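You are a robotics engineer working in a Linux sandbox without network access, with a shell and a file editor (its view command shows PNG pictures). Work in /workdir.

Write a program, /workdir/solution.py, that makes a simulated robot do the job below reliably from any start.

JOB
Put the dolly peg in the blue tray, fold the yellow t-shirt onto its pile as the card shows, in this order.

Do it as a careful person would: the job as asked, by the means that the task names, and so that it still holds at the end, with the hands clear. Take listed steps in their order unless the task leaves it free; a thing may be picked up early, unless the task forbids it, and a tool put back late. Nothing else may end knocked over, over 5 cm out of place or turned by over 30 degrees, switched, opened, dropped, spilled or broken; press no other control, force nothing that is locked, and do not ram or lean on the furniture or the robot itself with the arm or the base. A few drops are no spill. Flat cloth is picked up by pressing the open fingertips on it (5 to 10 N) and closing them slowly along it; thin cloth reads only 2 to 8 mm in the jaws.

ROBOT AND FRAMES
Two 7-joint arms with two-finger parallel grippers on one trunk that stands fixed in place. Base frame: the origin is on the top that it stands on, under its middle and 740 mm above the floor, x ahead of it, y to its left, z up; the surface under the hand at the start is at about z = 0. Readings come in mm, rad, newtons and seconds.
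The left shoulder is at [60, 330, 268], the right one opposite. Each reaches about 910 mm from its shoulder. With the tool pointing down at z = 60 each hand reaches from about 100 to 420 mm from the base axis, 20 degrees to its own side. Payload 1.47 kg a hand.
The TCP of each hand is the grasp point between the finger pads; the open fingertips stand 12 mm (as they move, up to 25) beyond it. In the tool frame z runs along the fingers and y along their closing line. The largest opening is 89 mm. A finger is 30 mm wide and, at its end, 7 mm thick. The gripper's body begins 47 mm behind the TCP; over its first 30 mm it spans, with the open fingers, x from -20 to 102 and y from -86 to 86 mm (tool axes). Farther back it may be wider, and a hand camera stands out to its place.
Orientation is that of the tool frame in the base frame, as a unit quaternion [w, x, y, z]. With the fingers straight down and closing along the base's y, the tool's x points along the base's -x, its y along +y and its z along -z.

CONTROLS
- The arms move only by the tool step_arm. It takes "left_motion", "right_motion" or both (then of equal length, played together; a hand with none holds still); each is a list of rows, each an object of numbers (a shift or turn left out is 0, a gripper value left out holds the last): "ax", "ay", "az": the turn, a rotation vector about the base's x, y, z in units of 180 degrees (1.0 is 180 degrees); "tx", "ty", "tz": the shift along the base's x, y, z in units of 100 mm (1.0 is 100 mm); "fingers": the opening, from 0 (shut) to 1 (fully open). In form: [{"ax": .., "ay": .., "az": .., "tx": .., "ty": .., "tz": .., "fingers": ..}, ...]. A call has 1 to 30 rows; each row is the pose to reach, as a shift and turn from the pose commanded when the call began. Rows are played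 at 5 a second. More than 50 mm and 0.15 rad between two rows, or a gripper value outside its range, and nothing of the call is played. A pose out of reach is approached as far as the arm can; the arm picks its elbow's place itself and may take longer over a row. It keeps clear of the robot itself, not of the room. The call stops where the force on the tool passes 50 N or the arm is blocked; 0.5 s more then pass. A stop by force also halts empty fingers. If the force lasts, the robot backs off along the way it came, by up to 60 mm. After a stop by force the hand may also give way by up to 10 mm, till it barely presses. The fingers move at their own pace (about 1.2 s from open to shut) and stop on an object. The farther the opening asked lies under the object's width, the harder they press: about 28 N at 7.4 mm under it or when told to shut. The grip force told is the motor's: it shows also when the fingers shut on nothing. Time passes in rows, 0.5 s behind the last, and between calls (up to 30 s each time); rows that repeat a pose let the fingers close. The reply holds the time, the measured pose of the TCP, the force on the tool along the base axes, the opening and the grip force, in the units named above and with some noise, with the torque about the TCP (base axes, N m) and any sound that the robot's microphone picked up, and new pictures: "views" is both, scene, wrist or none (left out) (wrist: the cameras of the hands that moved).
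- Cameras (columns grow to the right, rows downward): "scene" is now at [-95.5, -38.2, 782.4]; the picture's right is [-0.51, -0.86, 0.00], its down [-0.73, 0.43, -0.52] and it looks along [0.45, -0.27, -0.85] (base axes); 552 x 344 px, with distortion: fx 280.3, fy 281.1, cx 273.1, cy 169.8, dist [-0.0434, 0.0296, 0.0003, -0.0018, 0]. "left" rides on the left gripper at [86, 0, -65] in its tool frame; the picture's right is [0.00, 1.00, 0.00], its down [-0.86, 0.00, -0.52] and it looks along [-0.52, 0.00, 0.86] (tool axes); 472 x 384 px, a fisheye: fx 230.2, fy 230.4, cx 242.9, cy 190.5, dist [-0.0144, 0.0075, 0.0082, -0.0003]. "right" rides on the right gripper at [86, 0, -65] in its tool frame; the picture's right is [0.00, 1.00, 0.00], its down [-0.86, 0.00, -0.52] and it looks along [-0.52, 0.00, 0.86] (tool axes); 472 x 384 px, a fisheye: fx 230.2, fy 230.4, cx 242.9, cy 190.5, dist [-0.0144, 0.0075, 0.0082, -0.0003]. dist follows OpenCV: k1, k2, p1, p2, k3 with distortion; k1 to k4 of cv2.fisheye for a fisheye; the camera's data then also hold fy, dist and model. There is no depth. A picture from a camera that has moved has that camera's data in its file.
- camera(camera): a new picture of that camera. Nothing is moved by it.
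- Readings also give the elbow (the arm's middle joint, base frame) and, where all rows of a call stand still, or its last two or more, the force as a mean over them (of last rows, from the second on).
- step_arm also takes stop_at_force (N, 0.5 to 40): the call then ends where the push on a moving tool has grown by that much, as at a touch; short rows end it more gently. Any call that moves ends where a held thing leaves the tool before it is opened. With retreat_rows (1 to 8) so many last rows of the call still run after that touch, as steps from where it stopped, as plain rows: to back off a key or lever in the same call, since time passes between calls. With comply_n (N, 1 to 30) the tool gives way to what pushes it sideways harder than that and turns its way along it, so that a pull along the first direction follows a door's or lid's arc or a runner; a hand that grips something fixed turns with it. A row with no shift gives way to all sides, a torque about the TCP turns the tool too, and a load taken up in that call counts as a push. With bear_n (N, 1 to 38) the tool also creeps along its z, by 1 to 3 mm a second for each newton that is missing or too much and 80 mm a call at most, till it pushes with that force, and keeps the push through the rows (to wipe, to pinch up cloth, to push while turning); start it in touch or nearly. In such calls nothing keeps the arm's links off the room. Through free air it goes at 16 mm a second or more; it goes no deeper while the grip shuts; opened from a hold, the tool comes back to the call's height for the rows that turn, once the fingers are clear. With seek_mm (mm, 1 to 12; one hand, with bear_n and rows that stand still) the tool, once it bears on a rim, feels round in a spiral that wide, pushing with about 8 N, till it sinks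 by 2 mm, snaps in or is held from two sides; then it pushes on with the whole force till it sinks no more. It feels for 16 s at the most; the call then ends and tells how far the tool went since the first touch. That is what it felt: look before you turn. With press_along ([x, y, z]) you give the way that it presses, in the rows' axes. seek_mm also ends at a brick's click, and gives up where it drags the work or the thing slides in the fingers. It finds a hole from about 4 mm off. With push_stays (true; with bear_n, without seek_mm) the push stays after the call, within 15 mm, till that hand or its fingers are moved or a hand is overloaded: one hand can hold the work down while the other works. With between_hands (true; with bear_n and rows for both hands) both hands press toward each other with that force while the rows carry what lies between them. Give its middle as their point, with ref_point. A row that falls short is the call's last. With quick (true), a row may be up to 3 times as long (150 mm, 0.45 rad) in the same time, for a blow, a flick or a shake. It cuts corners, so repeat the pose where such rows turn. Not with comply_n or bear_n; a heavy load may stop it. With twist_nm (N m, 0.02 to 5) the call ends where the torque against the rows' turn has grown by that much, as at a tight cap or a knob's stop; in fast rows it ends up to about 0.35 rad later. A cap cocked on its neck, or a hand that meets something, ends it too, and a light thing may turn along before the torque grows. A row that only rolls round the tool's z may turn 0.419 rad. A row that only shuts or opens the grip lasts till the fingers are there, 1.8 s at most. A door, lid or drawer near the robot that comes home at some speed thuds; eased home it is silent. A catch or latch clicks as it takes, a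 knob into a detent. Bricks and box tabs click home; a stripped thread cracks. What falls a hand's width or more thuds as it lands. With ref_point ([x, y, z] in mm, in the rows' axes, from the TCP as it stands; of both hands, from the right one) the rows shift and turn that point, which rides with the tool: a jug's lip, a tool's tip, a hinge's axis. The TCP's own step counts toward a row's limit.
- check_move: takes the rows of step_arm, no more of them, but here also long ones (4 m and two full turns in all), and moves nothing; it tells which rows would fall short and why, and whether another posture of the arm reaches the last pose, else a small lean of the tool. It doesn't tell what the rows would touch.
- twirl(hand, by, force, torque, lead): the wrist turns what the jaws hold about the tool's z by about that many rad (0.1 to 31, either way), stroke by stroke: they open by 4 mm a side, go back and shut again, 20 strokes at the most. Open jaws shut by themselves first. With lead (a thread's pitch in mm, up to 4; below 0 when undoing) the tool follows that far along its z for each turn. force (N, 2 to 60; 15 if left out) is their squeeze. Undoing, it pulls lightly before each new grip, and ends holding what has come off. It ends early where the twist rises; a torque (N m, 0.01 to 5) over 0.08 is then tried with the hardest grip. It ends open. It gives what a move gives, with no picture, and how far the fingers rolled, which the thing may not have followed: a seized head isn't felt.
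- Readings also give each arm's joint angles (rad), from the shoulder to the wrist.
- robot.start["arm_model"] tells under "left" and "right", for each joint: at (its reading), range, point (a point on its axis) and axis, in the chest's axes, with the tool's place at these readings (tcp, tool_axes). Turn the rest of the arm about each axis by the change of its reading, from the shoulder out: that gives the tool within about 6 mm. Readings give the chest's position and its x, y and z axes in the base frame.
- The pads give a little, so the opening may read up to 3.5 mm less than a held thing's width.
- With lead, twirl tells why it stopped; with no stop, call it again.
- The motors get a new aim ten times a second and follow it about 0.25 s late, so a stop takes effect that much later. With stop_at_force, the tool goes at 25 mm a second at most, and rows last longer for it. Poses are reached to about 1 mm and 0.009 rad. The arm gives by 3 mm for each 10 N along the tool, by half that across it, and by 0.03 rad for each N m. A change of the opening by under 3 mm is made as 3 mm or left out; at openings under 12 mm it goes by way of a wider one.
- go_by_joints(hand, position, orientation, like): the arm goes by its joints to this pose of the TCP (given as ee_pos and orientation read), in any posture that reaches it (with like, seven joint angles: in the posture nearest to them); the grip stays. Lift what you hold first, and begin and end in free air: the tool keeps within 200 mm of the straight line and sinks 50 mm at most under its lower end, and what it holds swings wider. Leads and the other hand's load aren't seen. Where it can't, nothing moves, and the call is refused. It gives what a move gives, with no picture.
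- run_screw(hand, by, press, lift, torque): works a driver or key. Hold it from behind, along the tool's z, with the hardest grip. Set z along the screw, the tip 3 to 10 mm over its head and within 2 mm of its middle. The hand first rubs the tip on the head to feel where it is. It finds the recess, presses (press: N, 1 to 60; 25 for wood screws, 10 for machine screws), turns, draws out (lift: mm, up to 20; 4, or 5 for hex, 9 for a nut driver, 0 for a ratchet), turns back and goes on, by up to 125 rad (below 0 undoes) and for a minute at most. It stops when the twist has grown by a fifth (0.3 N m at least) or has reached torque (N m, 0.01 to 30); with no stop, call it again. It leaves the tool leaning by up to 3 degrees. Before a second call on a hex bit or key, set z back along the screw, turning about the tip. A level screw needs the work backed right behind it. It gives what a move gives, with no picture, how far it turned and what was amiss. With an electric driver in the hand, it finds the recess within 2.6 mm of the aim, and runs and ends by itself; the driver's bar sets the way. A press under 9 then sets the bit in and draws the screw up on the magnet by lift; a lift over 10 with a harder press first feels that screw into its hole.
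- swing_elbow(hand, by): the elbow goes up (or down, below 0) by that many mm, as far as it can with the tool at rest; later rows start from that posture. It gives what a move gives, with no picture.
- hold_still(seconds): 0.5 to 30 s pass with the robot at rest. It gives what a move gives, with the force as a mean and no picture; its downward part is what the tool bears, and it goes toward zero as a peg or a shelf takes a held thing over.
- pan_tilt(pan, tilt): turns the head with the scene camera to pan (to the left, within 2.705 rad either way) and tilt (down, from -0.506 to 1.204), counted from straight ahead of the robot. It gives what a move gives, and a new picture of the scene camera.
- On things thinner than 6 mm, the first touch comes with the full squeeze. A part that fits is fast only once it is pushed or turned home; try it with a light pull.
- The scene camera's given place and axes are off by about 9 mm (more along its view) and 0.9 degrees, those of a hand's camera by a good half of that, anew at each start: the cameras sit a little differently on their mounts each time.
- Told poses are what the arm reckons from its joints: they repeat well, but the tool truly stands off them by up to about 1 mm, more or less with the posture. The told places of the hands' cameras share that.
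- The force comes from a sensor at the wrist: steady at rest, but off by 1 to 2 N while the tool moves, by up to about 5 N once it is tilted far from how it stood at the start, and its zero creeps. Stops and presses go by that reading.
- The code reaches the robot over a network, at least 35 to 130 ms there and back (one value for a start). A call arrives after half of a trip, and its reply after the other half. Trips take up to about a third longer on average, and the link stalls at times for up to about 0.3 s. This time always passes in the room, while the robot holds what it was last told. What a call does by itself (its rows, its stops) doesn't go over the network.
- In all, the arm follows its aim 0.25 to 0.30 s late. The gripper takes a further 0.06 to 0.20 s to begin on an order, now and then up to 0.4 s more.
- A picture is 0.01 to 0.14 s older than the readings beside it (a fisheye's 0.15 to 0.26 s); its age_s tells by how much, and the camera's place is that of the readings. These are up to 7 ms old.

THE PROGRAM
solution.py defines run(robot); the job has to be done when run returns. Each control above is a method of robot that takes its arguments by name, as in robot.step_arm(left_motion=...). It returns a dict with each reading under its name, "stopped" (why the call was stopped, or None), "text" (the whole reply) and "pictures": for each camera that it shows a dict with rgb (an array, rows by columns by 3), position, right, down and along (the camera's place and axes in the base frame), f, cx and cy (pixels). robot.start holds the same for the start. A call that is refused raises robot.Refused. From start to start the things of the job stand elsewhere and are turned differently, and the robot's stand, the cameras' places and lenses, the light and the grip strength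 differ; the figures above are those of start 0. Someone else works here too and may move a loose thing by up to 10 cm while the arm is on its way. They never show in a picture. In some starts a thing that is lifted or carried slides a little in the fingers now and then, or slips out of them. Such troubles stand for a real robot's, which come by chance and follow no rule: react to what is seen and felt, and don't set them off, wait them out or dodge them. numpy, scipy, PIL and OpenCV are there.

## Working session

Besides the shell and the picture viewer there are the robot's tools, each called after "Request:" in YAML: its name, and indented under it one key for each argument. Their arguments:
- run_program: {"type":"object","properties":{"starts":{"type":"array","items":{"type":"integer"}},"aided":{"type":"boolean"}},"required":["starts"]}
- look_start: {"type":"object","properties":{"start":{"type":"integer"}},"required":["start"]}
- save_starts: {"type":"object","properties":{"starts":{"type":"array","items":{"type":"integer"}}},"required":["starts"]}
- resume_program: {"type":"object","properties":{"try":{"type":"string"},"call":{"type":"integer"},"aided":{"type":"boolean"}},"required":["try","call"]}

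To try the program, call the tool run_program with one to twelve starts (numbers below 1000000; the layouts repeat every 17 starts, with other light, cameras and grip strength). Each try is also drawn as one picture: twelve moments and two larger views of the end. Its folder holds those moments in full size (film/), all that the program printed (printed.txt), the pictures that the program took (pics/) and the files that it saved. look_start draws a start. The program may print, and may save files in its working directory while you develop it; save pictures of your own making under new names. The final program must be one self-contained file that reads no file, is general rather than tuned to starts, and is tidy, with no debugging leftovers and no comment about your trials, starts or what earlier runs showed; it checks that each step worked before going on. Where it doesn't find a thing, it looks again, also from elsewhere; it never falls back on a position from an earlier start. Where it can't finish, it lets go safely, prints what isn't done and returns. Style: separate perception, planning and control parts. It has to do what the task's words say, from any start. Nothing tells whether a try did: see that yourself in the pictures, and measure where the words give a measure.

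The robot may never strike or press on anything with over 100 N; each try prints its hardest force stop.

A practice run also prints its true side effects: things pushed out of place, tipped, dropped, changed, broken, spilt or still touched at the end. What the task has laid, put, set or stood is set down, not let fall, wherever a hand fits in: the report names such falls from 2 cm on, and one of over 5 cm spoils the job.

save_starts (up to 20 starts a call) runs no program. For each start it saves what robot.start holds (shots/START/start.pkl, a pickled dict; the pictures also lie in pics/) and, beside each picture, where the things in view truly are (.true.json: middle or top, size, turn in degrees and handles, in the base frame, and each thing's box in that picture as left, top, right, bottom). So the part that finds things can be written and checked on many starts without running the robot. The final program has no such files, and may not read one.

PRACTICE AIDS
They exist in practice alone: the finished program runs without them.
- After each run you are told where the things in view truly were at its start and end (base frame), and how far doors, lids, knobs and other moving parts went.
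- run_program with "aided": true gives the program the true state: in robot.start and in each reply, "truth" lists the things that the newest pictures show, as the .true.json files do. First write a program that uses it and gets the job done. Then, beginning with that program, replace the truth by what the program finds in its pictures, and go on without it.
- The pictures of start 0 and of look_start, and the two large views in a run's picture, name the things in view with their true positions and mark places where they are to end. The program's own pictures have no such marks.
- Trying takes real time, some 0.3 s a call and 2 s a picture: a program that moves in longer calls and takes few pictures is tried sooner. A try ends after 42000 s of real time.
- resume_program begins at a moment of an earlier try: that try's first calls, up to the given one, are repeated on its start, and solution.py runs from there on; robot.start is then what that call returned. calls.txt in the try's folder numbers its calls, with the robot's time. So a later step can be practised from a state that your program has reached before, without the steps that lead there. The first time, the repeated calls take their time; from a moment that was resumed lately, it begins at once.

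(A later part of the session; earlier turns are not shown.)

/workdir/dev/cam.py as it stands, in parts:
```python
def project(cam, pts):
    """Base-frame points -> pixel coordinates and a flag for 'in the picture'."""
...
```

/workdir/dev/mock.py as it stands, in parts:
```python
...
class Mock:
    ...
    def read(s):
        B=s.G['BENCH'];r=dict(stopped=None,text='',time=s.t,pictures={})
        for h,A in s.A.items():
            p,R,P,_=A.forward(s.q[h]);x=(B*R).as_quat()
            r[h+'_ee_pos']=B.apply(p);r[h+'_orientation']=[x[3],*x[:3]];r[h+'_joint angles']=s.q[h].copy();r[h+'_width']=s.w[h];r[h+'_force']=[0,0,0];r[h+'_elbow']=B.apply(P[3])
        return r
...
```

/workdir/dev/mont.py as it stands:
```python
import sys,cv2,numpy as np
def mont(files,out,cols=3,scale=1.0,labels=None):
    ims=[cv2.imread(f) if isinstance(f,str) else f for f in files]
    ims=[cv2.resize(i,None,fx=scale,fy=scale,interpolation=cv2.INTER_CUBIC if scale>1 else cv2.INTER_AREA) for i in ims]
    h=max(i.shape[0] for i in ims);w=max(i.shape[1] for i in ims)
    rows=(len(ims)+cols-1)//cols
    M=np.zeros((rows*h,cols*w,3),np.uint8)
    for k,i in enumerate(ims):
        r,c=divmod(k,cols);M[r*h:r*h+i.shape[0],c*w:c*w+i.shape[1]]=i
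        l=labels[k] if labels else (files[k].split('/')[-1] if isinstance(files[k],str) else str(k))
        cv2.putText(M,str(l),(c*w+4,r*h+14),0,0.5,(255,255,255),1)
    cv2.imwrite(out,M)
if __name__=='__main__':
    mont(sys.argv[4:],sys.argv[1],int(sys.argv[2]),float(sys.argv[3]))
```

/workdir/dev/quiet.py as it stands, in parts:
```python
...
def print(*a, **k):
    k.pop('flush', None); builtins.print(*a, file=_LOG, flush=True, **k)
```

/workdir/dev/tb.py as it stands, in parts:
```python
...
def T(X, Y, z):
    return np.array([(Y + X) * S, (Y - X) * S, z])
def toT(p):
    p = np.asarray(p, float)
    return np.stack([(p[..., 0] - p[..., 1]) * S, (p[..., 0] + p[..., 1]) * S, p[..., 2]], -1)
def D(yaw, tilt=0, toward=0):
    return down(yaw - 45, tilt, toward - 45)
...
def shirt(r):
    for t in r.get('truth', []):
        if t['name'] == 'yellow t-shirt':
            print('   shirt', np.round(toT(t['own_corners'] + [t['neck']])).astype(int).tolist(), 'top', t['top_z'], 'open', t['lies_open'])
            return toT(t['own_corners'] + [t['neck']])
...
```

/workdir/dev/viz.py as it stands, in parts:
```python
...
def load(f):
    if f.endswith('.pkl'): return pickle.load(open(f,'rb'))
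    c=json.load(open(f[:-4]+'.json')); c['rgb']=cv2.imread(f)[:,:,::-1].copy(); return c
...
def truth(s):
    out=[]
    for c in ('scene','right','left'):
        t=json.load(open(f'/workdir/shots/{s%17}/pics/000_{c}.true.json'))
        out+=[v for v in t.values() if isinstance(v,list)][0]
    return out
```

```bash
cd /workdir; cat dev/cam.py dev/viz.py dev/tb.py dev/mock.py; ls runs/009_start0 runs/007_start0 2>/dev/null
```

```text
def project(cam, pts):
    """Base-frame points -> pixel coordinates and a flag for 'in the picture'."""
    d = np.asarray(pts, float) - np.asarray(cam['position'])
    x, y, z = d @ np.asarray(cam['right']), d @ np.asarray(cam['down']), d @ np.asarray(cam['along'])
    k = cam['dist']
    if cam['model'] == 'fisheye':
        r = np.hypot(x, y) + 1e-9
        t = np.arctan2(r, z); t2 = t * t
        s = t * (1 + t2 * (k[0] + t2 * (k[1] + t2 * (k[2] + t2 * k[3])))) / r
        a, b, ok = x * s, y * s, t < 1.03
    else:
        zz = np.maximum(z, 1e-3); x, y = x / zz, y / zz
        r2 = x * x + y * y
        s = 1 + r2 * (k[0] + r2 * (k[1] + r2 * k[4]))
        a = x * s + 2 * k[2] * x * y + k[3] * (r2 + 2 * x * x)
        b = y * s + k[2] * (r2 + 2 * y * y) + 2 * k[3] * x * y
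        ok = (z > 0) & (r2 < 3)
    u, v = cam['f'] * a + cam['cx'], cam['fy'] * b + cam['cy']
    h, w = cam['rgb'].shape[:2]
    return np.stack([u, v], -1), ok & (u >= 0) & (u <= w - 1) & (v >= 0) & (v <= h - 1)
import glob,json,os,sys
exec(open('/workdir/dev/base.py').read()); exec(open('/workdir/dev/kin.py').read()); exec(open('/workdir/dev/cam.py').read())
from mont import mont
np.set_printoptions(precision=2,suppress=True,linewidth=200)
S=math.sqrt(.5)
def xy(u,v): return np.array([(u+v)*S,(u-v)*S])
def uv(p): p=np.asarray(p); return np.array([(p[...,0]+p[...,1])*S,(p[...,0]-p[...,1])*S]).T
def load(f):
    if f.endswith('.pkl'): return pickle.load(open(f,'rb'))
    c=json.load(open(f[:-4]+'.json')); c['rgb']=cv2.imread(f)[:,:,::-1].copy(); return c
def ortho(cam,z=3,U=(-400,420),V=(50,1150),res=1.0,grid=True):
    # image: columns = v, rows = -u
    vs=np.arange(V[0],V[1],res); us=np.arange(U[1],U[0],-res)
    vv,uu=np.meshgrid(vs,us)
    P=np.stack([(uu+vv)*S,(uu-vv)*S,np.full_like(uu,z)],-1)
    px,ok=project(cam,P)
    im=cv2.remap(cam['rgb'][:,:,::-1].copy(),px[...,0].astype('f4'),px[...,1].astype('f4'),cv2.INTER_CUBIC); im[~ok]=0
    if grid:
        o=im.copy()
        for v in range(-500,1500,50):
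            x=int(round((v-V[0])/res)); cv2.line(o,(x,0),(x,o.shape[0]),(255,255,255) if v%100==0 else (160,160,160),1)
        for u in range(-500,1500,50):
            y=int(round((U[1]-u)/res)); cv2.line(o,(0,y),(o.shape[1],y),(255,255,255) if u%100==0 else (160,160,160),1)
        im=cv2.addWeighted(im,.75,o,.25,0)
        for v in range(-500,1500,100): cv2.putText(im,str(v),(int((v-V[0])/res)+2,im.shape[0]-4),0,.4,(255,255,255),1)
        for u in range(-500,1500,100): cv2.putText(im,str(u),(2,int((U[1]-u)/res)-2),0,.4,(255,255,255),1)
    return im
def truth(s):
    out=[]
    for c in ('scene','right','left'):
        t=json.load(open(f'/workdir/shots/{s%17}/pics/000_{c}.true.json'))
        out+=[v for v in t.values() if isinstance(v,list)][0]
    return out
S = math.sqrt(.5)
def T(X, Y, z):
    return np.array([(Y + X) * S, (Y - X) * S, z])
def toT(p):
    p = np.asarray(p, float)
    return np.stack([(p[..., 0] - p[..., 1]) * S, (p[..., 0] + p[..., 1]) * S, p[..., 2]], -1)
def D(yaw, tilt=0, toward=0):
    return down(yaw - 45, tilt, toward - 45)
def jump(c, A, h, pos, rot, q0=None):
    q0 = np.array(c.r[h + '_joint angles']) if q0 is None else q0
    best = None
    for d in (0, 2.5, -2.5):
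        qq = q0.copy(); qq[6] = np.clip(qq[6] + d, -3, 3)
        q, e, er = A.ik(np.array(pos, float), rot, qq, upright)
        sc = e + 100 * er + abs(q[2])
        if best is None or sc < best[0] - 0.01: best = (sc, q)
    x = rot.as_quat()
    c.r = c.robot.go_by_joints(hand=h, position=[float(v) for v in pos], orientation=[float(x[i]) for i in (3, 0, 1, 2)], like=[float(v) for v in best[1]])
    c.sync(h)
def st(c, tag, hands=('left', 'right')):
    r = c.r
    print(tag, 't=%.1f' % r['time'], r['stopped'] or '', ' | '.join('%s %s F%s w%.1f g%.0f' % (h[0], np.round(toT(r[h + '_ee_pos']), 1), r[h + '_force'], r[h + '_width'], r[h + '_gripper_force']) for h in hands))
def hold(c, hands, n, g=None):
    return {h: [(c.pos[h], c.rot[h], g if not isinstance(g, (list, np.ndarray)) else g[i]) for i in range(n)] for h in hands}
SH = {'left': np.array([-190.9, 275.8, 268]), 'right': np.array([275.8, -190.9, 268])}
def lean(h, p, yaw, tilt=0, toward=0, lim=625):
    """pose at table point p; extra outward lean so that the wrist is within reach"""
    p = np.array(p, float); d = p - SH[h]; a = math.degrees(math.atan2(d[1], d[0]))
    r0 = D(yaw, tilt, toward)
    for t in range(0, 70):
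        aa = math.radians(a - 45)
        r = Rot.from_rotvec(math.radians(t) * np.array([math.sin(aa), -math.cos(aa), 0])) * r0
        z = toT(r.apply([0, 0, 1.]))
        w = p - 247 * z - SH[h]
        n = w - z * (w @ z); n /= np.linalg.norm(n)
        if np.linalg.norm(w - 76 * n) < lim: break
    return T(*p), r
T0 = time.time()
def st(c, tag, hands=('left', 'right')):
    r = c.r
    print(tag, 't=%.1f real=%.0f' % (r['time'], time.time() - T0), r['stopped'] or '', ' | '.join('%s %s F%s w%.1f e%s' % (h[0], np.round(toT(r[h + '_ee_pos'])).astype(int), r[h + '_force'], r[h + '_width'], np.round(toT(r[h + '_elbow'])).astype(int)) for h in hands), flush=True)
    for l in r['text'].split('\n'):
        if 'reach' in l or 'short' in l: print('     ', l)
def pinch(c, hands, w0, f=7):
    c.play(hold(c, hands, 4), bear_n=f, press_along=[0, 0, -1])
    st(c, 'bear')
    c.play(hold(c, hands, 3, [w0 / 2, 0, 0]), bear_n=f, press_along=[0, 0, -1])
    st(c, 'closed')
def shirt(r):
    for t in r.get('truth', []):
        if t['name'] == 'yellow t-shirt':
            print('   shirt', np.round(toT(t['own_corners'] + [t['neck']])).astype(int).tolist(), 'top', t['top_z'], 'open', t['lies_open'])
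            return toT(t['own_corners'] + [t['neck']])
def look(c, cam):
    r = c.robot.camera(camera=cam); shirt(r); return r
"""kinematic stand-in for the robot"""
import numpy as np, math, pickle
from scipy.spatial.transform import Rotation
def seg_dist(a,b,c,d):
    t=np.linspace(0,1,12)[:,None];P=a+(b-a)*t;Q=c+(d-c)*t
    return np.linalg.norm(P[:,None]-Q[None],axis=2).min()
class Mock:
    class Refused(Exception): pass
    def __init__(s,G,n,verbose=True):
        s.G=G;s.start=pickle.load(open(f'/workdir/shots/{n}/start.pkl','rb'));s.v=verbose
        s.A={h:G['Arm'](s.start,h) for h in('left','right')}
        s.q={h:np.array(s.start[h+'_joint angles']) for h in s.A};s.t=0;s.w={h:88.8 for h in s.A};s.tag='';s.stats={};s.trace=[]
    def read(s):
        B=s.G['BENCH'];r=dict(stopped=None,text='',time=s.t,pictures={})
        for h,A in s.A.items():
            p,R,P,_=A.forward(s.q[h]);x=(B*R).as_quat()
            r[h+'_ee_pos']=B.apply(p);r[h+'_orientation']=[x[3],*x[:3]];r[h+'_joint angles']=s.q[h].copy();r[h+'_width']=s.w[h];r[h+'_force']=[0,0,0];r[h+'_elbow']=B.apply(P[3])
        return r
    def ik(s,h,p,R,q):
        A=s.A[h];q=q.copy()
        for k in range(12):
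            p0,R0,P,Ax=A.forward(q);e=np.r_[(p-p0)/300,(R*R0.inv()).as_rotvec()]
            if np.abs(e).max()<3e-4:break
            J=np.vstack([np.cross(Ax,p0-P).T/300,Ax.T]);dq=J.T@np.linalg.solve(J@J.T+1e-4*np.eye(6),e)
            q=np.clip(q+dq/max(1,np.abs(dq).max()/.2),*A.limits.T)
        return q,np.abs(e).max()*300
    def body(s,h):
        p,R,P,Ax=s.A[h].forward(s.q[h]);x,y,z=R.as_matrix().T
        w5=P[4]+Ax[4]*((P[5]-P[4])@Ax[4])
        el=P[3]-Ax[3]*((P[3]-s.A[h].shoulder)@Ax[3])
        return dict(fore=(el,w5,50),wrist=(w5,p-247*z,50),hand=(p-247*z,p-70*z,45),cam=(p+80*x-65*z,p+80*x-90*z,28),jaw=(p-55*z+45*y,p-55*z-45*y,20),up=(s.A[h].shoulder,el,55))
    def note(s,err):
        b={h:s.body(h) for h in s.A};o={}
        o['gap']=min(seg_dist(u[0],u[1],v[0],v[1])-u[2]-v[2] for u in b['left'].values() for v in b['right'].values())
        o['elbY']=b['right']['fore'][0][1]
        o['col']=min(seg_dist(b[h][k][0],b[h][k][1],s.A[g].shoulder*[1,1,0],s.A[g].shoulder)-b[h][k][2]-65 for h in b for g in b for k in('hand','cam','jaw'))
        card=1e3
        for k,(a,c,r) in b['right'].items():
            for t in np.linspace(0,1,6):
                p=a+(c-a)*t;zc=np.clip(p[2],0,265);Xc=max(p[0],480);foot=np.interp(Xc,[480,646,716,1100],[-140,-100,-87,-114])
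                card=min(card,np.linalg.norm([p[0]-Xc,max(0,p[1]-(foot-96*zc/265))*.94,p[2]-zc])-r)
        o['card']=card
        for h in s.A:
            m=np.minimum(s.q[h]-s.A[h].limits[:,0],s.A[h].limits[:,1]-s.q[h]);o[h[0]+'lim']=100*m.min()
            o[h[0]+'lean']=-math.degrees(math.acos(min(1,-s.A[h].forward(s.q[h])[1].apply([0,0,1.])[2])))
        o['err']=-err
        d=s.stats.setdefault(s.tag,{})
        for k,v in o.items(): d[k]=min(d.get(k,1e9),v)
        d['t']=s.t
        s.trace.append((s.tag,s.t,{h:(s.A[h].forward(s.q[h])[0].round(),s.q[h].round(2)) for h in s.A},o))
    def step_arm(s,**a):
        B=s.G['BENCH'];hs=[h for h in s.A if h+'_motion' in a];f={h:s.A[h].forward(s.q[h])[:2] for h in hs};last={h:(np.zeros(3),Rotation.identity()) for h in hs}
        for i in range(len(a[hs[0]+'_motion'])):
            err=0
            for h in hs:
                r=a[h+'_motion'][i];d=B.inv().apply([r['tx'],r['ty'],r['tz']])*100;R=Rotation.from_rotvec(B.inv().apply([r['ax'],r['ay'],r['az']])*math.pi)
                assert np.linalg.norm(d-last[h][0])<=50 and (R*last[h][1].inv()).magnitude()<=.15
                last[h]=(d,R);s.q[h],e=s.ik(h,f[h][0]+d,R*f[h][1],s.q[h]);err=max(err,e)
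                if 'fingers' in r: assert 0<=r['fingers']<=1; s.w[h]=max(4,r['fingers']*89)
            s.t+=.2;s.note(err)
        s.t+=.6;return s.read()
    def go_by_joints(s,hand,position,orientation,like):
        B=s.G['BENCH'];R=B.inv()*Rotation.from_quat([*orientation[1:],orientation[0]])
        q,e=s.ik(hand,B.inv().apply(position),R,np.array(like));q0=s.q[hand]
        for t in np.linspace(0,1,8)[1:]: s.q[hand]=q0+(q-q0)*t;s.note(e)
        s.t+=2.5;return s.read()
    def hold_still(s,seconds): s.t+=seconds;return s.read()
    def camera(s,camera): return s.read()
    def report(s):
        for k,d in s.stats.items(): print('%-10s'%k,' '.join('%s=%.0f'%x for x in d.items()))
    def dump(s,tag,every=3,hands=('right',)):
        for t in [t for t in s.trace if t[0]==tag][::every]:
            print('%.1f'%t[1],*[(' '.join('%4.0f'%v for v in t[2][h][0])+' |'+' '.join('%5.2f'%v for v in t[2][h][1])) for h in hands],'gap %.0f elb %.0f card %.0f err %.0f'%(t[3]['gap'],t[3]['elbY'],t[3]['card'],t[3]['err']))
def source(*files):
    G={'__name__':'sol'}
    import sys,types
    m=types.ModuleType('sol');sys.modules['sol']=m
    for f in files: exec(compile(open('/workdir/src/'+f).read(),f,'exec'),m.__dict__)
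    return m.__dict__
runs/007_start0:
calls.txt
film
film.png
pics
printed.txt
solution.py
v1.pkl
v2.pkl
v3.pkl
v4.pkl

runs/009_start0:
calls.txt
film
film.png
log.txt
park.pkl
peg.pkl
pics
pile.pkl
printed.txt
shirt.pkl
solution.py
tray.pkl
```

```bash
cd /workdir/dev; cat mont.py; cat > t.py <<'EOF'
from viz import *
ims=[]
for s in (0,1,2,4,5,6,9,10,11,13,14,16):
    c=load(f'../runs/009_start{s}/shirt.pkl')
    im=c['rgb'][:,:,::-1].copy(); cv2.putText(im,str(s),(5,20),0,.7,(0,0,255),2); ims.append(im)
cv2.imwrite('m1.png',np.vstack([np.hstack(ims[i:i+4]) for i in (0,4,8)]))
print({k:(v if k not in('rgb','reading') else None) for k,v in c.items()})
EOF
python3 t.py
```

```text
import sys,cv2,numpy as np
def mont(files,out,cols=3,scale=1.0,labels=None):
    ims=[cv2.imread(f) if isinstance(f,str) else f for f in files]
    ims=[cv2.resize(i,None,fx=scale,fy=scale,interpolation=cv2.INTER_CUBIC if scale>1 else cv2.INTER_AREA) for i in ims]
    h=max(i.shape[0] for i in ims);w=max(i.shape[1] for i in ims)
    rows=(len(ims)+cols-1)//cols
    M=np.zeros((rows*h,cols*w,3),np.uint8)
    for k,i in enumerate(ims):
        r,c=divmod(k,cols);M[r*h:r*h+i.shape[0],c*w:c*w+i.shape[1]]=i
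        l=labels[k] if labels else (files[k].split('/')[-1] if isinstance(files[k],str) else str(k))
        cv2.putText(M,str(l),(c*w+4,r*h+14),0,0.5,(255,255,255),1)
    cv2.imwrite(out,M)
if __name__=='__main__':
    mont(sys.argv[4:],sys.argv[1],int(sys.argv[2]),float(sys.argv[3]))
{'position': array([ 513.5, -157.6,  408. ]), 'right': array([ 0.71, -0.71, -0.  ]), 'down': array([-0.6 , -0.61,  0.52]), 'along': array([-0.37, -0.37, -0.85]), 'f': 230.2, 'cx': 242.9, 'cy': 190.5, 'fy': 230.4, 'dist': array([-0.01,  0.01,  0.01, -0.  ]), 'model': 'fisheye', 'age_s': 0.206, 'rgb': None, 'truth': None, 'reading': None}
```

View /workdir/dev/m1.png

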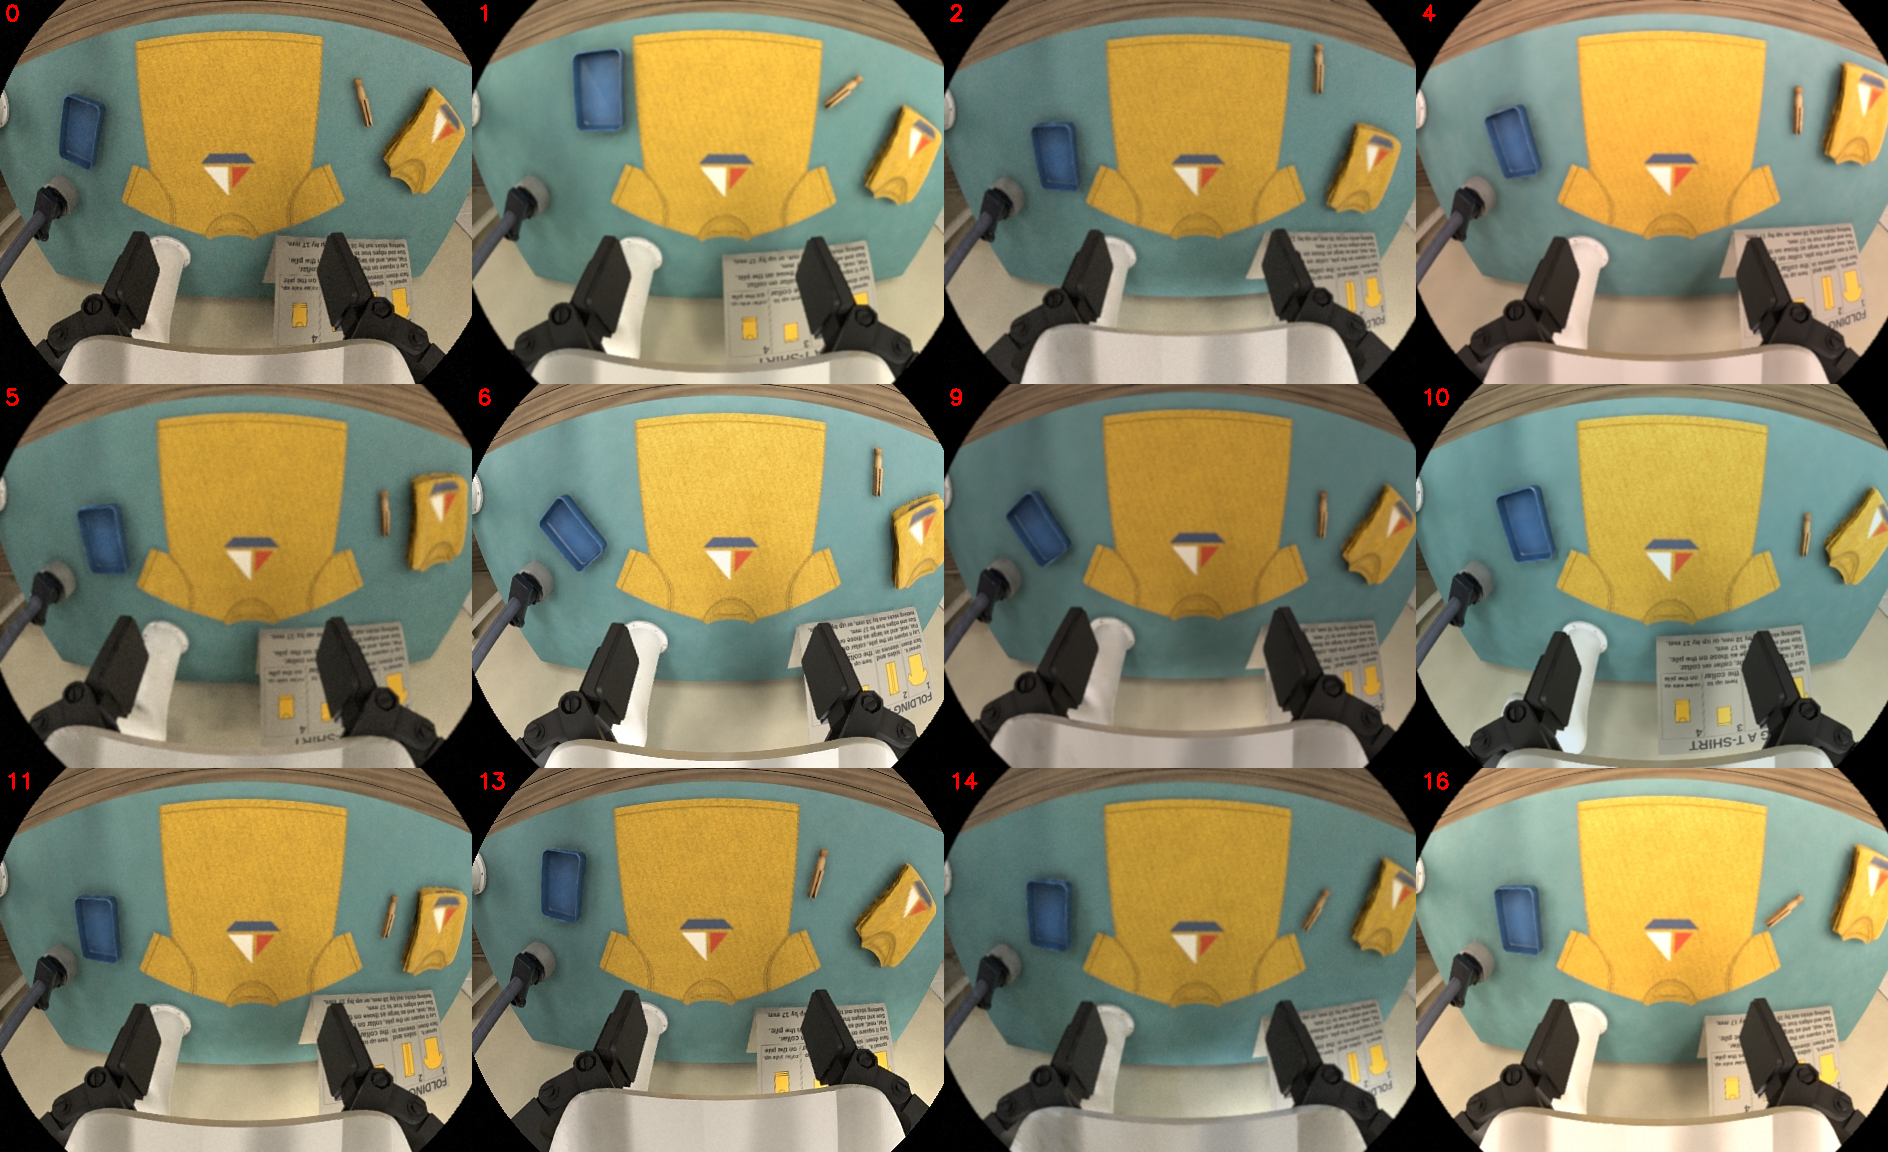

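```bash
cd /workdir/dev; cat > t.py <<'EOF'
from viz import *
exec(open('tb.py').read().split('def D(')[0])
ims=[]
for s in (0,1,2,4,5,6,9,10,11,13,14,16):
    c=load(f'../runs/009_start{s}/shirt.pkl')
    def col(X,Y,z=2,r=3):
        p,ok=project(c,T(X,Y,z)); u,v=p.round().astype(int); return np.median(c['rgb'][v-r:v+r+1,u-r:u+r+1].reshape(-1,3),0)
    tr={t['name']:t for t in truth(s)}
    if s==0:
        for k,t in tr.items(): print(t)
    cx=450 if s in(0,7,8,12,13) else 500
    pg=[t for k,t in tr.items() if 'peg' in k][0]; ty=[t for k,t in tr.items() if 'tray' in k][0]
    key=[k for k in pg if k in('middle','centre','position','top')][0]
    pp=toT(pg[key]); tp=toT(ty[key])
    out=[]
    for n,q in (('sh',col(cx,200)),('teal',col(cx-200,320)),('teal2',col(cx+280,-30)),('floor',col(cx,420,0)),('peg',col(*pp[:2],10,1)),('tray',col(*tp[:2]))):
        R,G,B=q; out.append('%s %3d %3d %3d y%.2f w%.2f'%(n,R,G,B,(G-B)/(G+B),(R-G)/(R+G)))
    print('%2d'%s,' | '.join(out))
    c=load(f'../runs/009_start{s}/pile.pkl')
    im=c['rgb'][:,:,::-1].copy(); cv2.putText(im,str(s),(5,20),0,.7,(0,0,255),2); ims.append(im[:300])
cv2.imwrite('m1.png',np.vstack([np.hstack(ims[i:i+4]) for i in (0,4,8)]))
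for s in range(17):
    for t in truth(s):
        if 'pile' in t['name']: print(s,{k:v for k,v in t.items() if k not in('box','name')}); break
EOF
python3 t.py
```

```text
{'name': 'dolly peg', 'centre': [642.0, -356.0, 8.0], 'size': [100.0, 16.0, 16.0], 'yaw': -111.0, 'tilt': 0, 'foot_top_z': [0.0, 16.0], 'box': [83, 210, 126, 234]}
{'name': 'dolly tray', 'top': [206.0, 18.0, 4.0], 'size': [94.0, 144.0], 'yaw': 109.0}
{'name': 'yellow t-shirt', 'centre': [377.0, -259.0, 2.0], 'corners': [[424.0, 22.0, 2.0], [118.0, -162.0, 3.0], [475.0, -519.0, 3.0], [659.0, -213.0, 2.0]], 'top_z': 8.0, 'own_corners': [[659.0, -213.0, 2.0], [424.0, 22.0, 2.0], [118.0, -162.0, 3.0], [475.0, -519.0, 3.0]], 'lies_open': 1.0, 'neck': [234.0, -402.0, 2.0], 'box': [1, -72, 311, 230]}
{'name': 'folding card', 'centre': [363.0, -704.0, 133.0], 'size': [420.0, 193.0, 265.0], 'yaw': 128.0, 'tilt': 0, 'foot_top_z': [0.0, 265.0], 'box': [-21, 29, 35, 192]}
{'name': 'blue tray', 'centre': [206.0, 18.0, 15.0], 'size': [100.0, 150.0, 30.0], 'yaw': 109.0, 'tilt': 0, 'foot_top_z': [0.0, 30.0], 'box': [260, -73, 382, 27]}
{'name': 'folded yellow t-shirt', 'centre': [733.0, -542.0, 10.0], 'size': [189.0, 229.0, 21.0], 'yaw': 106.0, 'tilt': 0, 'foot_top_z': [-2.0, 22.0], 'box': [28, 207, 104, 273]}Traceback (most recent call last):
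  File "/workdir/dev/t.py", line 14, in <module>
    pp=toT(pg[key]); tp=toT(ty[key])
                            ~~^^^^^
KeyError: 'centre'
```

```bash
cd /workdir/dev; sed -i "s/ty=\[t for k,t in tr.items() if 'tray' in k\]\[0\]/ty=tr.get('blue tray') or dict(centre=tr['dolly tray']['top'])/; s/if 'pile' in t\['name'\]: print(s,{k:v for k,v in t.items() if k not in('box','name')}); break/if 'folded' in t['name']: print(s,toT(t['centre']).round(),t['size'],t['yaw']+135,t['foot_top_z'])/" t.py; python3 t.py | tail -n +7
```

```text
 0 sh 211 160  55 y0.49 w0.14 | teal 108 135 124 y0.04 w-0.11 | teal2  93 121 111 y0.04 w-0.13 | floor 208 194 176 y0.05 w0.03 | peg 118  81  42 y0.32 w0.19 | tray  55  79 104 y-0.14 w-0.18
 1 sh 253 197  70 y0.48 w0.12 | teal 124 161 147 y0.05 w-0.13 | teal2 113 152 139 y0.04 w-0.15 | floor 162 152 126 y0.09 w0.03 | peg 174 130  73 y0.28 w0.14 | tray  89 126 163 y-0.13 w-0.17
 2 sh 208 159  58 y0.47 w0.13 | teal 106 134 128 y0.02 w-0.12 | teal2  90 117 110 y0.03 w-0.13 | floor 201 190 179 y0.03 w0.03 | peg 138 135 116 y0.08 w0.01 | tray  58  87 122 y-0.17 w-0.20
 4 sh 255 203  78 y0.44 w0.11 | teal 153 177 169 y0.02 w-0.07 | teal2 123 148 142 y0.02 w-0.09 | floor 160 131 106 y0.11 w0.10 | peg 197 139  89 y0.22 w0.17 | tray  77 105 143 y-0.15 w-0.15
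 5 sh 201 155  53 y0.49 w0.13 | teal 106 136 126 y0.04 w-0.12 | teal2  89 116 107 y0.04 w-0.13 | floor 156 143 114 y0.11 w0.04 | peg 152 115  73 y0.22 w0.14 | tray  54  82 110 y-0.15 w-0.21
 6 sh 246 204  87 y0.40 w0.09 | teal 137 172 167 y0.01 w-0.11 | teal2 116 153 148 y0.02 w-0.14 | floor 185 174 146 y0.09 w0.03 | peg 102  83  59 y0.17 w0.10 | tray  72 108 147 y-0.15 w-0.20
 9 sh 182 137  49 y0.47 w0.14 | teal  93 118 112 y0.03 w-0.12 | teal2  77 101  97 y0.02 w-0.13 | floor 144 135 126 y0.03 w0.03 | peg 125  93  58 y0.23 w0.15 | tray  48  73 103 y-0.17 w-0.21
10 sh 219 192  83 y0.40 w0.07 | teal 124 166 164 y0.01 w-0.14 | teal2 102 142 140 y0.01 w-0.16 | floor 149 149 135 y0.05 w0.00 | peg 169 141  96 y0.19 w0.09 | tray  65 105 147 y-0.17 w-0.24
11 sh 218 167  60 y0.47 w0.13 | teal 111 142 132 y0.04 w-0.12 | teal2  94 125 116 y0.04 w-0.14 | floor 171 161 144 y0.06 w0.03 | peg 175 146 100 y0.19 w0.09 | tray  58  87 115 y-0.14 w-0.20
13 sh 212 161  58 y0.47 w0.14 | teal  96 125 117 y0.03 w-0.13 | teal2  94 124 117 y0.03 w-0.14 | floor 204 194 180 y0.04 w0.03 | peg 139 106  65 y0.24 w0.13 | tray  54  81 110 y-0.15 w-0.20
14 sh 193 150  53 y0.48 w0.13 | teal  97 126 118 y0.03 w-0.13 | teal2  86 115 109 y0.03 w-0.14 | floor 172 168 158 y0.03 w0.01 | peg 151 131  90 y0.19 w0.07 | tray  53  81 112 y-0.16 w-0.21
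16 sh 255 220  87 y0.43 w0.07 | teal 166 196 179 y0.05 w-0.08 | teal2 133 166 151 y0.05 w-0.11 | floor 254 232 203 y0.07 w0.05 | peg 239 191 131 y0.19 w0.11 | tray  87 122 157 y-0.13 w-0.17
0 [892. 133.  31.] [189.0, 229.0, 21.0] 243.0 [21.0, 42.0]
0 [902. 135.  10.] [189.0, 229.0, 21.0] 241.0 [-2.0, 22.0]
0 [892. 133.  31.] [189.0, 229.0, 21.0] 243.0 [21.0, 42.0]
0 [902. 135.  10.] [189.0, 229.0, 21.0] 241.0 [-2.0, 22.0]
0 [892. 133.  31.] [189.0, 229.0, 21.0] 243.0 [21.0, 42.0]
0 [902. 135.  10.] [189.0, 229.0, 21.0] 241.0 [-2.0, 22.0]
2 [912.  59.  31.] [189.0, 229.0, 21.0] 265.0 [21.0, 42.0]
2 [911.  61.  10.] [189.0, 229.0, 21.0] 262.0 [-2.0, 22.0]
2 [912.  59.  31.] [189.0, 229.0, 21.0] 265.0 [21.0, 42.0]
2 [911.  61.  10.] [189.0, 229.0, 21.0] 262.0 [-2.0, 22.0]
2 [912.  59.  31.] [189.0, 229.0, 21.0] 265.0 [21.0, 42.0]
2 [911.  61.  10.] [189.0, 229.0, 21.0] 262.0 [-2.0, 22.0]
3 [911. 128.  31.] [189.0, 229.0, 21.0] 265.0 [21.0, 42.0]
3 [910. 129.  10.] [189.0, 229.0, 21.0] 262.0 [-2.0, 22.0]
3 [911. 128.  31.] [189.0, 229.0, 21.0] 265.0 [21.0, 42.0]
3 [910. 129.  10.] [189.0, 229.0, 21.0] 262.0 [-2.0, 22.0]
3 [911. 128.  31.] [189.0, 229.0, 21.0] 265.0 [21.0, 42.0]
3 [910. 129.  10.] [189.0, 229.0, 21.0] 262.0 [-2.0, 22.0]
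6 [969.  94.  31.] [189.0, 229.0, 21.0] 298.0 [21.0, 42.0]
6 [968.  97.  10.] [189.0, 229.0, 21.0] 295.0 [-2.0, 22.0]
6 [969.  94.  31.] [189.0, 229.0, 21.0] 298.0 [21.0, 42.0]
6 [968.  97.  10.] [189.0, 229.0, 21.0] 295.0 [-2.0, 22.0]
6 [969.  94.  31.] [189.0, 229.0, 21.0] 298.0 [21.0, 42.0]
6 [968.  97.  10.] [189.0, 229.0, 21.0] 295.0 [-2.0, 22.0]
7 [905. 150.  31.] [189.0, 229.0, 21.0] 296.0 [21.0, 42.0]
7 [904. 153.  10.] [189.0, 229.0, 21.0] 294.0 [-2.0, 22.0]
7 [905. 150.  31.] [189.0, 229.0, 21.0] 296.0 [21.0, 42.0]
7 [904. 153.  10.] [189.0, 229.0, 21.0] 294.0 [-2.0, 22.0]
7 [905. 150.  31.] [189.0, 229.0, 21.0] 296.0 [21.0, 42.0]
7 [904. 153.  10.] [189.0, 229.0, 21.0] 294.0 [-2.0, 22.0]
8 [887.  78.  31.] [189.0, 229.0, 21.0] 272.0 [21.0, 42.0]
8 [890.  79.  10.] [189.0, 229.0, 21.0] 269.0 [-2.0, 22.0]
8 [887.  78.  31.] [189.0, 229.0, 21.0] 272.0 [21.0, 42.0]
8 [890.  79.  10.] [189.0, 229.0, 21.0] 269.0 [-2.0, 22.0]
8 [887.  78.  31.] [189.0, 229.0, 21.0] 272.0 [21.0, 42.0]
8 [890.  79.  10.] [189.0, 229.0, 21.0] 269.0 [-2.0, 22.0]
9 [945. 100.  31.] [189.0, 229.0, 21.0] 246.0 [21.0, 42.0]
9 [953. 102.  10.] [189.0, 229.0, 21.0] 243.0 [-2.0, 22.0]
9 [945. 100.  31.] [189.0, 229.0, 21.0] 246.0 [21.0, 42.0]
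9 [953. 102.  10.] [189.0, 229.0, 21.0] 243.0 [-2.0, 22.0]
9 [945. 100.  31.] [189.0, 229.0, 21.0] 246.0 [21.0, 42.0]
9 [953. 102.  10.] [189.0, 229.0, 21.0] 243.0 [-2.0, 22.0]
11 [956.  81.  31.] [189.0, 229.0, 21.0] 278.0 [21.0, 42.0]
11 [956.  81.  31.] [189.0, 229.0, 21.0] 278.0 [21.0, 42.0]
11 [956.  81.  31.] [189.0, 229.0, 21.0] 278.0 [21.0, 42.0]
12 [891.  96.  31.] [189.0, 229.0, 21.0] 282.0 [21.0, 42.0]
12 [891.  96.  31.] [189.0, 229.0, 21.0] 282.0 [21.0, 42.0]
12 [891.  96.  31.] [189.0, 229.0, 21.0] 282.0 [21.0, 42.0]
13 [890. 112.  31.] [189.0, 229.0, 21.0] 238.0 [21.0, 42.0]
13 [897. 114.  10.] [189.0, 229.0, 21.0] 235.0 [-2.0, 22.0]
13 [890. 112.  31.] [189.0, 229.0, 21.0] 238.0 [21.0, 42.0]
13 [897. 114.  10.] [189.0, 229.0, 21.0] 235.0 [-2.0, 22.0]
13 [890. 112.  31.] [189.0, 229.0, 21.0] 238.0 [21.0, 42.0]
13 [897. 114.  10.] [189.0, 229.0, 21.0] 235.0 [-2.0, 22.0]
15 [933.  57.  31.] [189.0, 229.0, 21.0] 249.0 [21.0, 42.0]
15 [941.  59.  10.] [189.0, 229.0, 21.0] 247.0 [-2.0, 22.0]
15 [933.  57.  31.] [189.0, 229.0, 21.0] 249.0 [21.0, 42.0]
15 [941.  59.  10.] [189.0, 229.0, 21.0] 247.0 [-2.0, 22.0]
15 [933.  57.  31.] [189.0, 229.0, 21.0] 249.0 [21.0, 42.0]
15 [941.  59.  10.] [189.0, 229.0, 21.0] 247.0 [-2.0, 22.0]
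```

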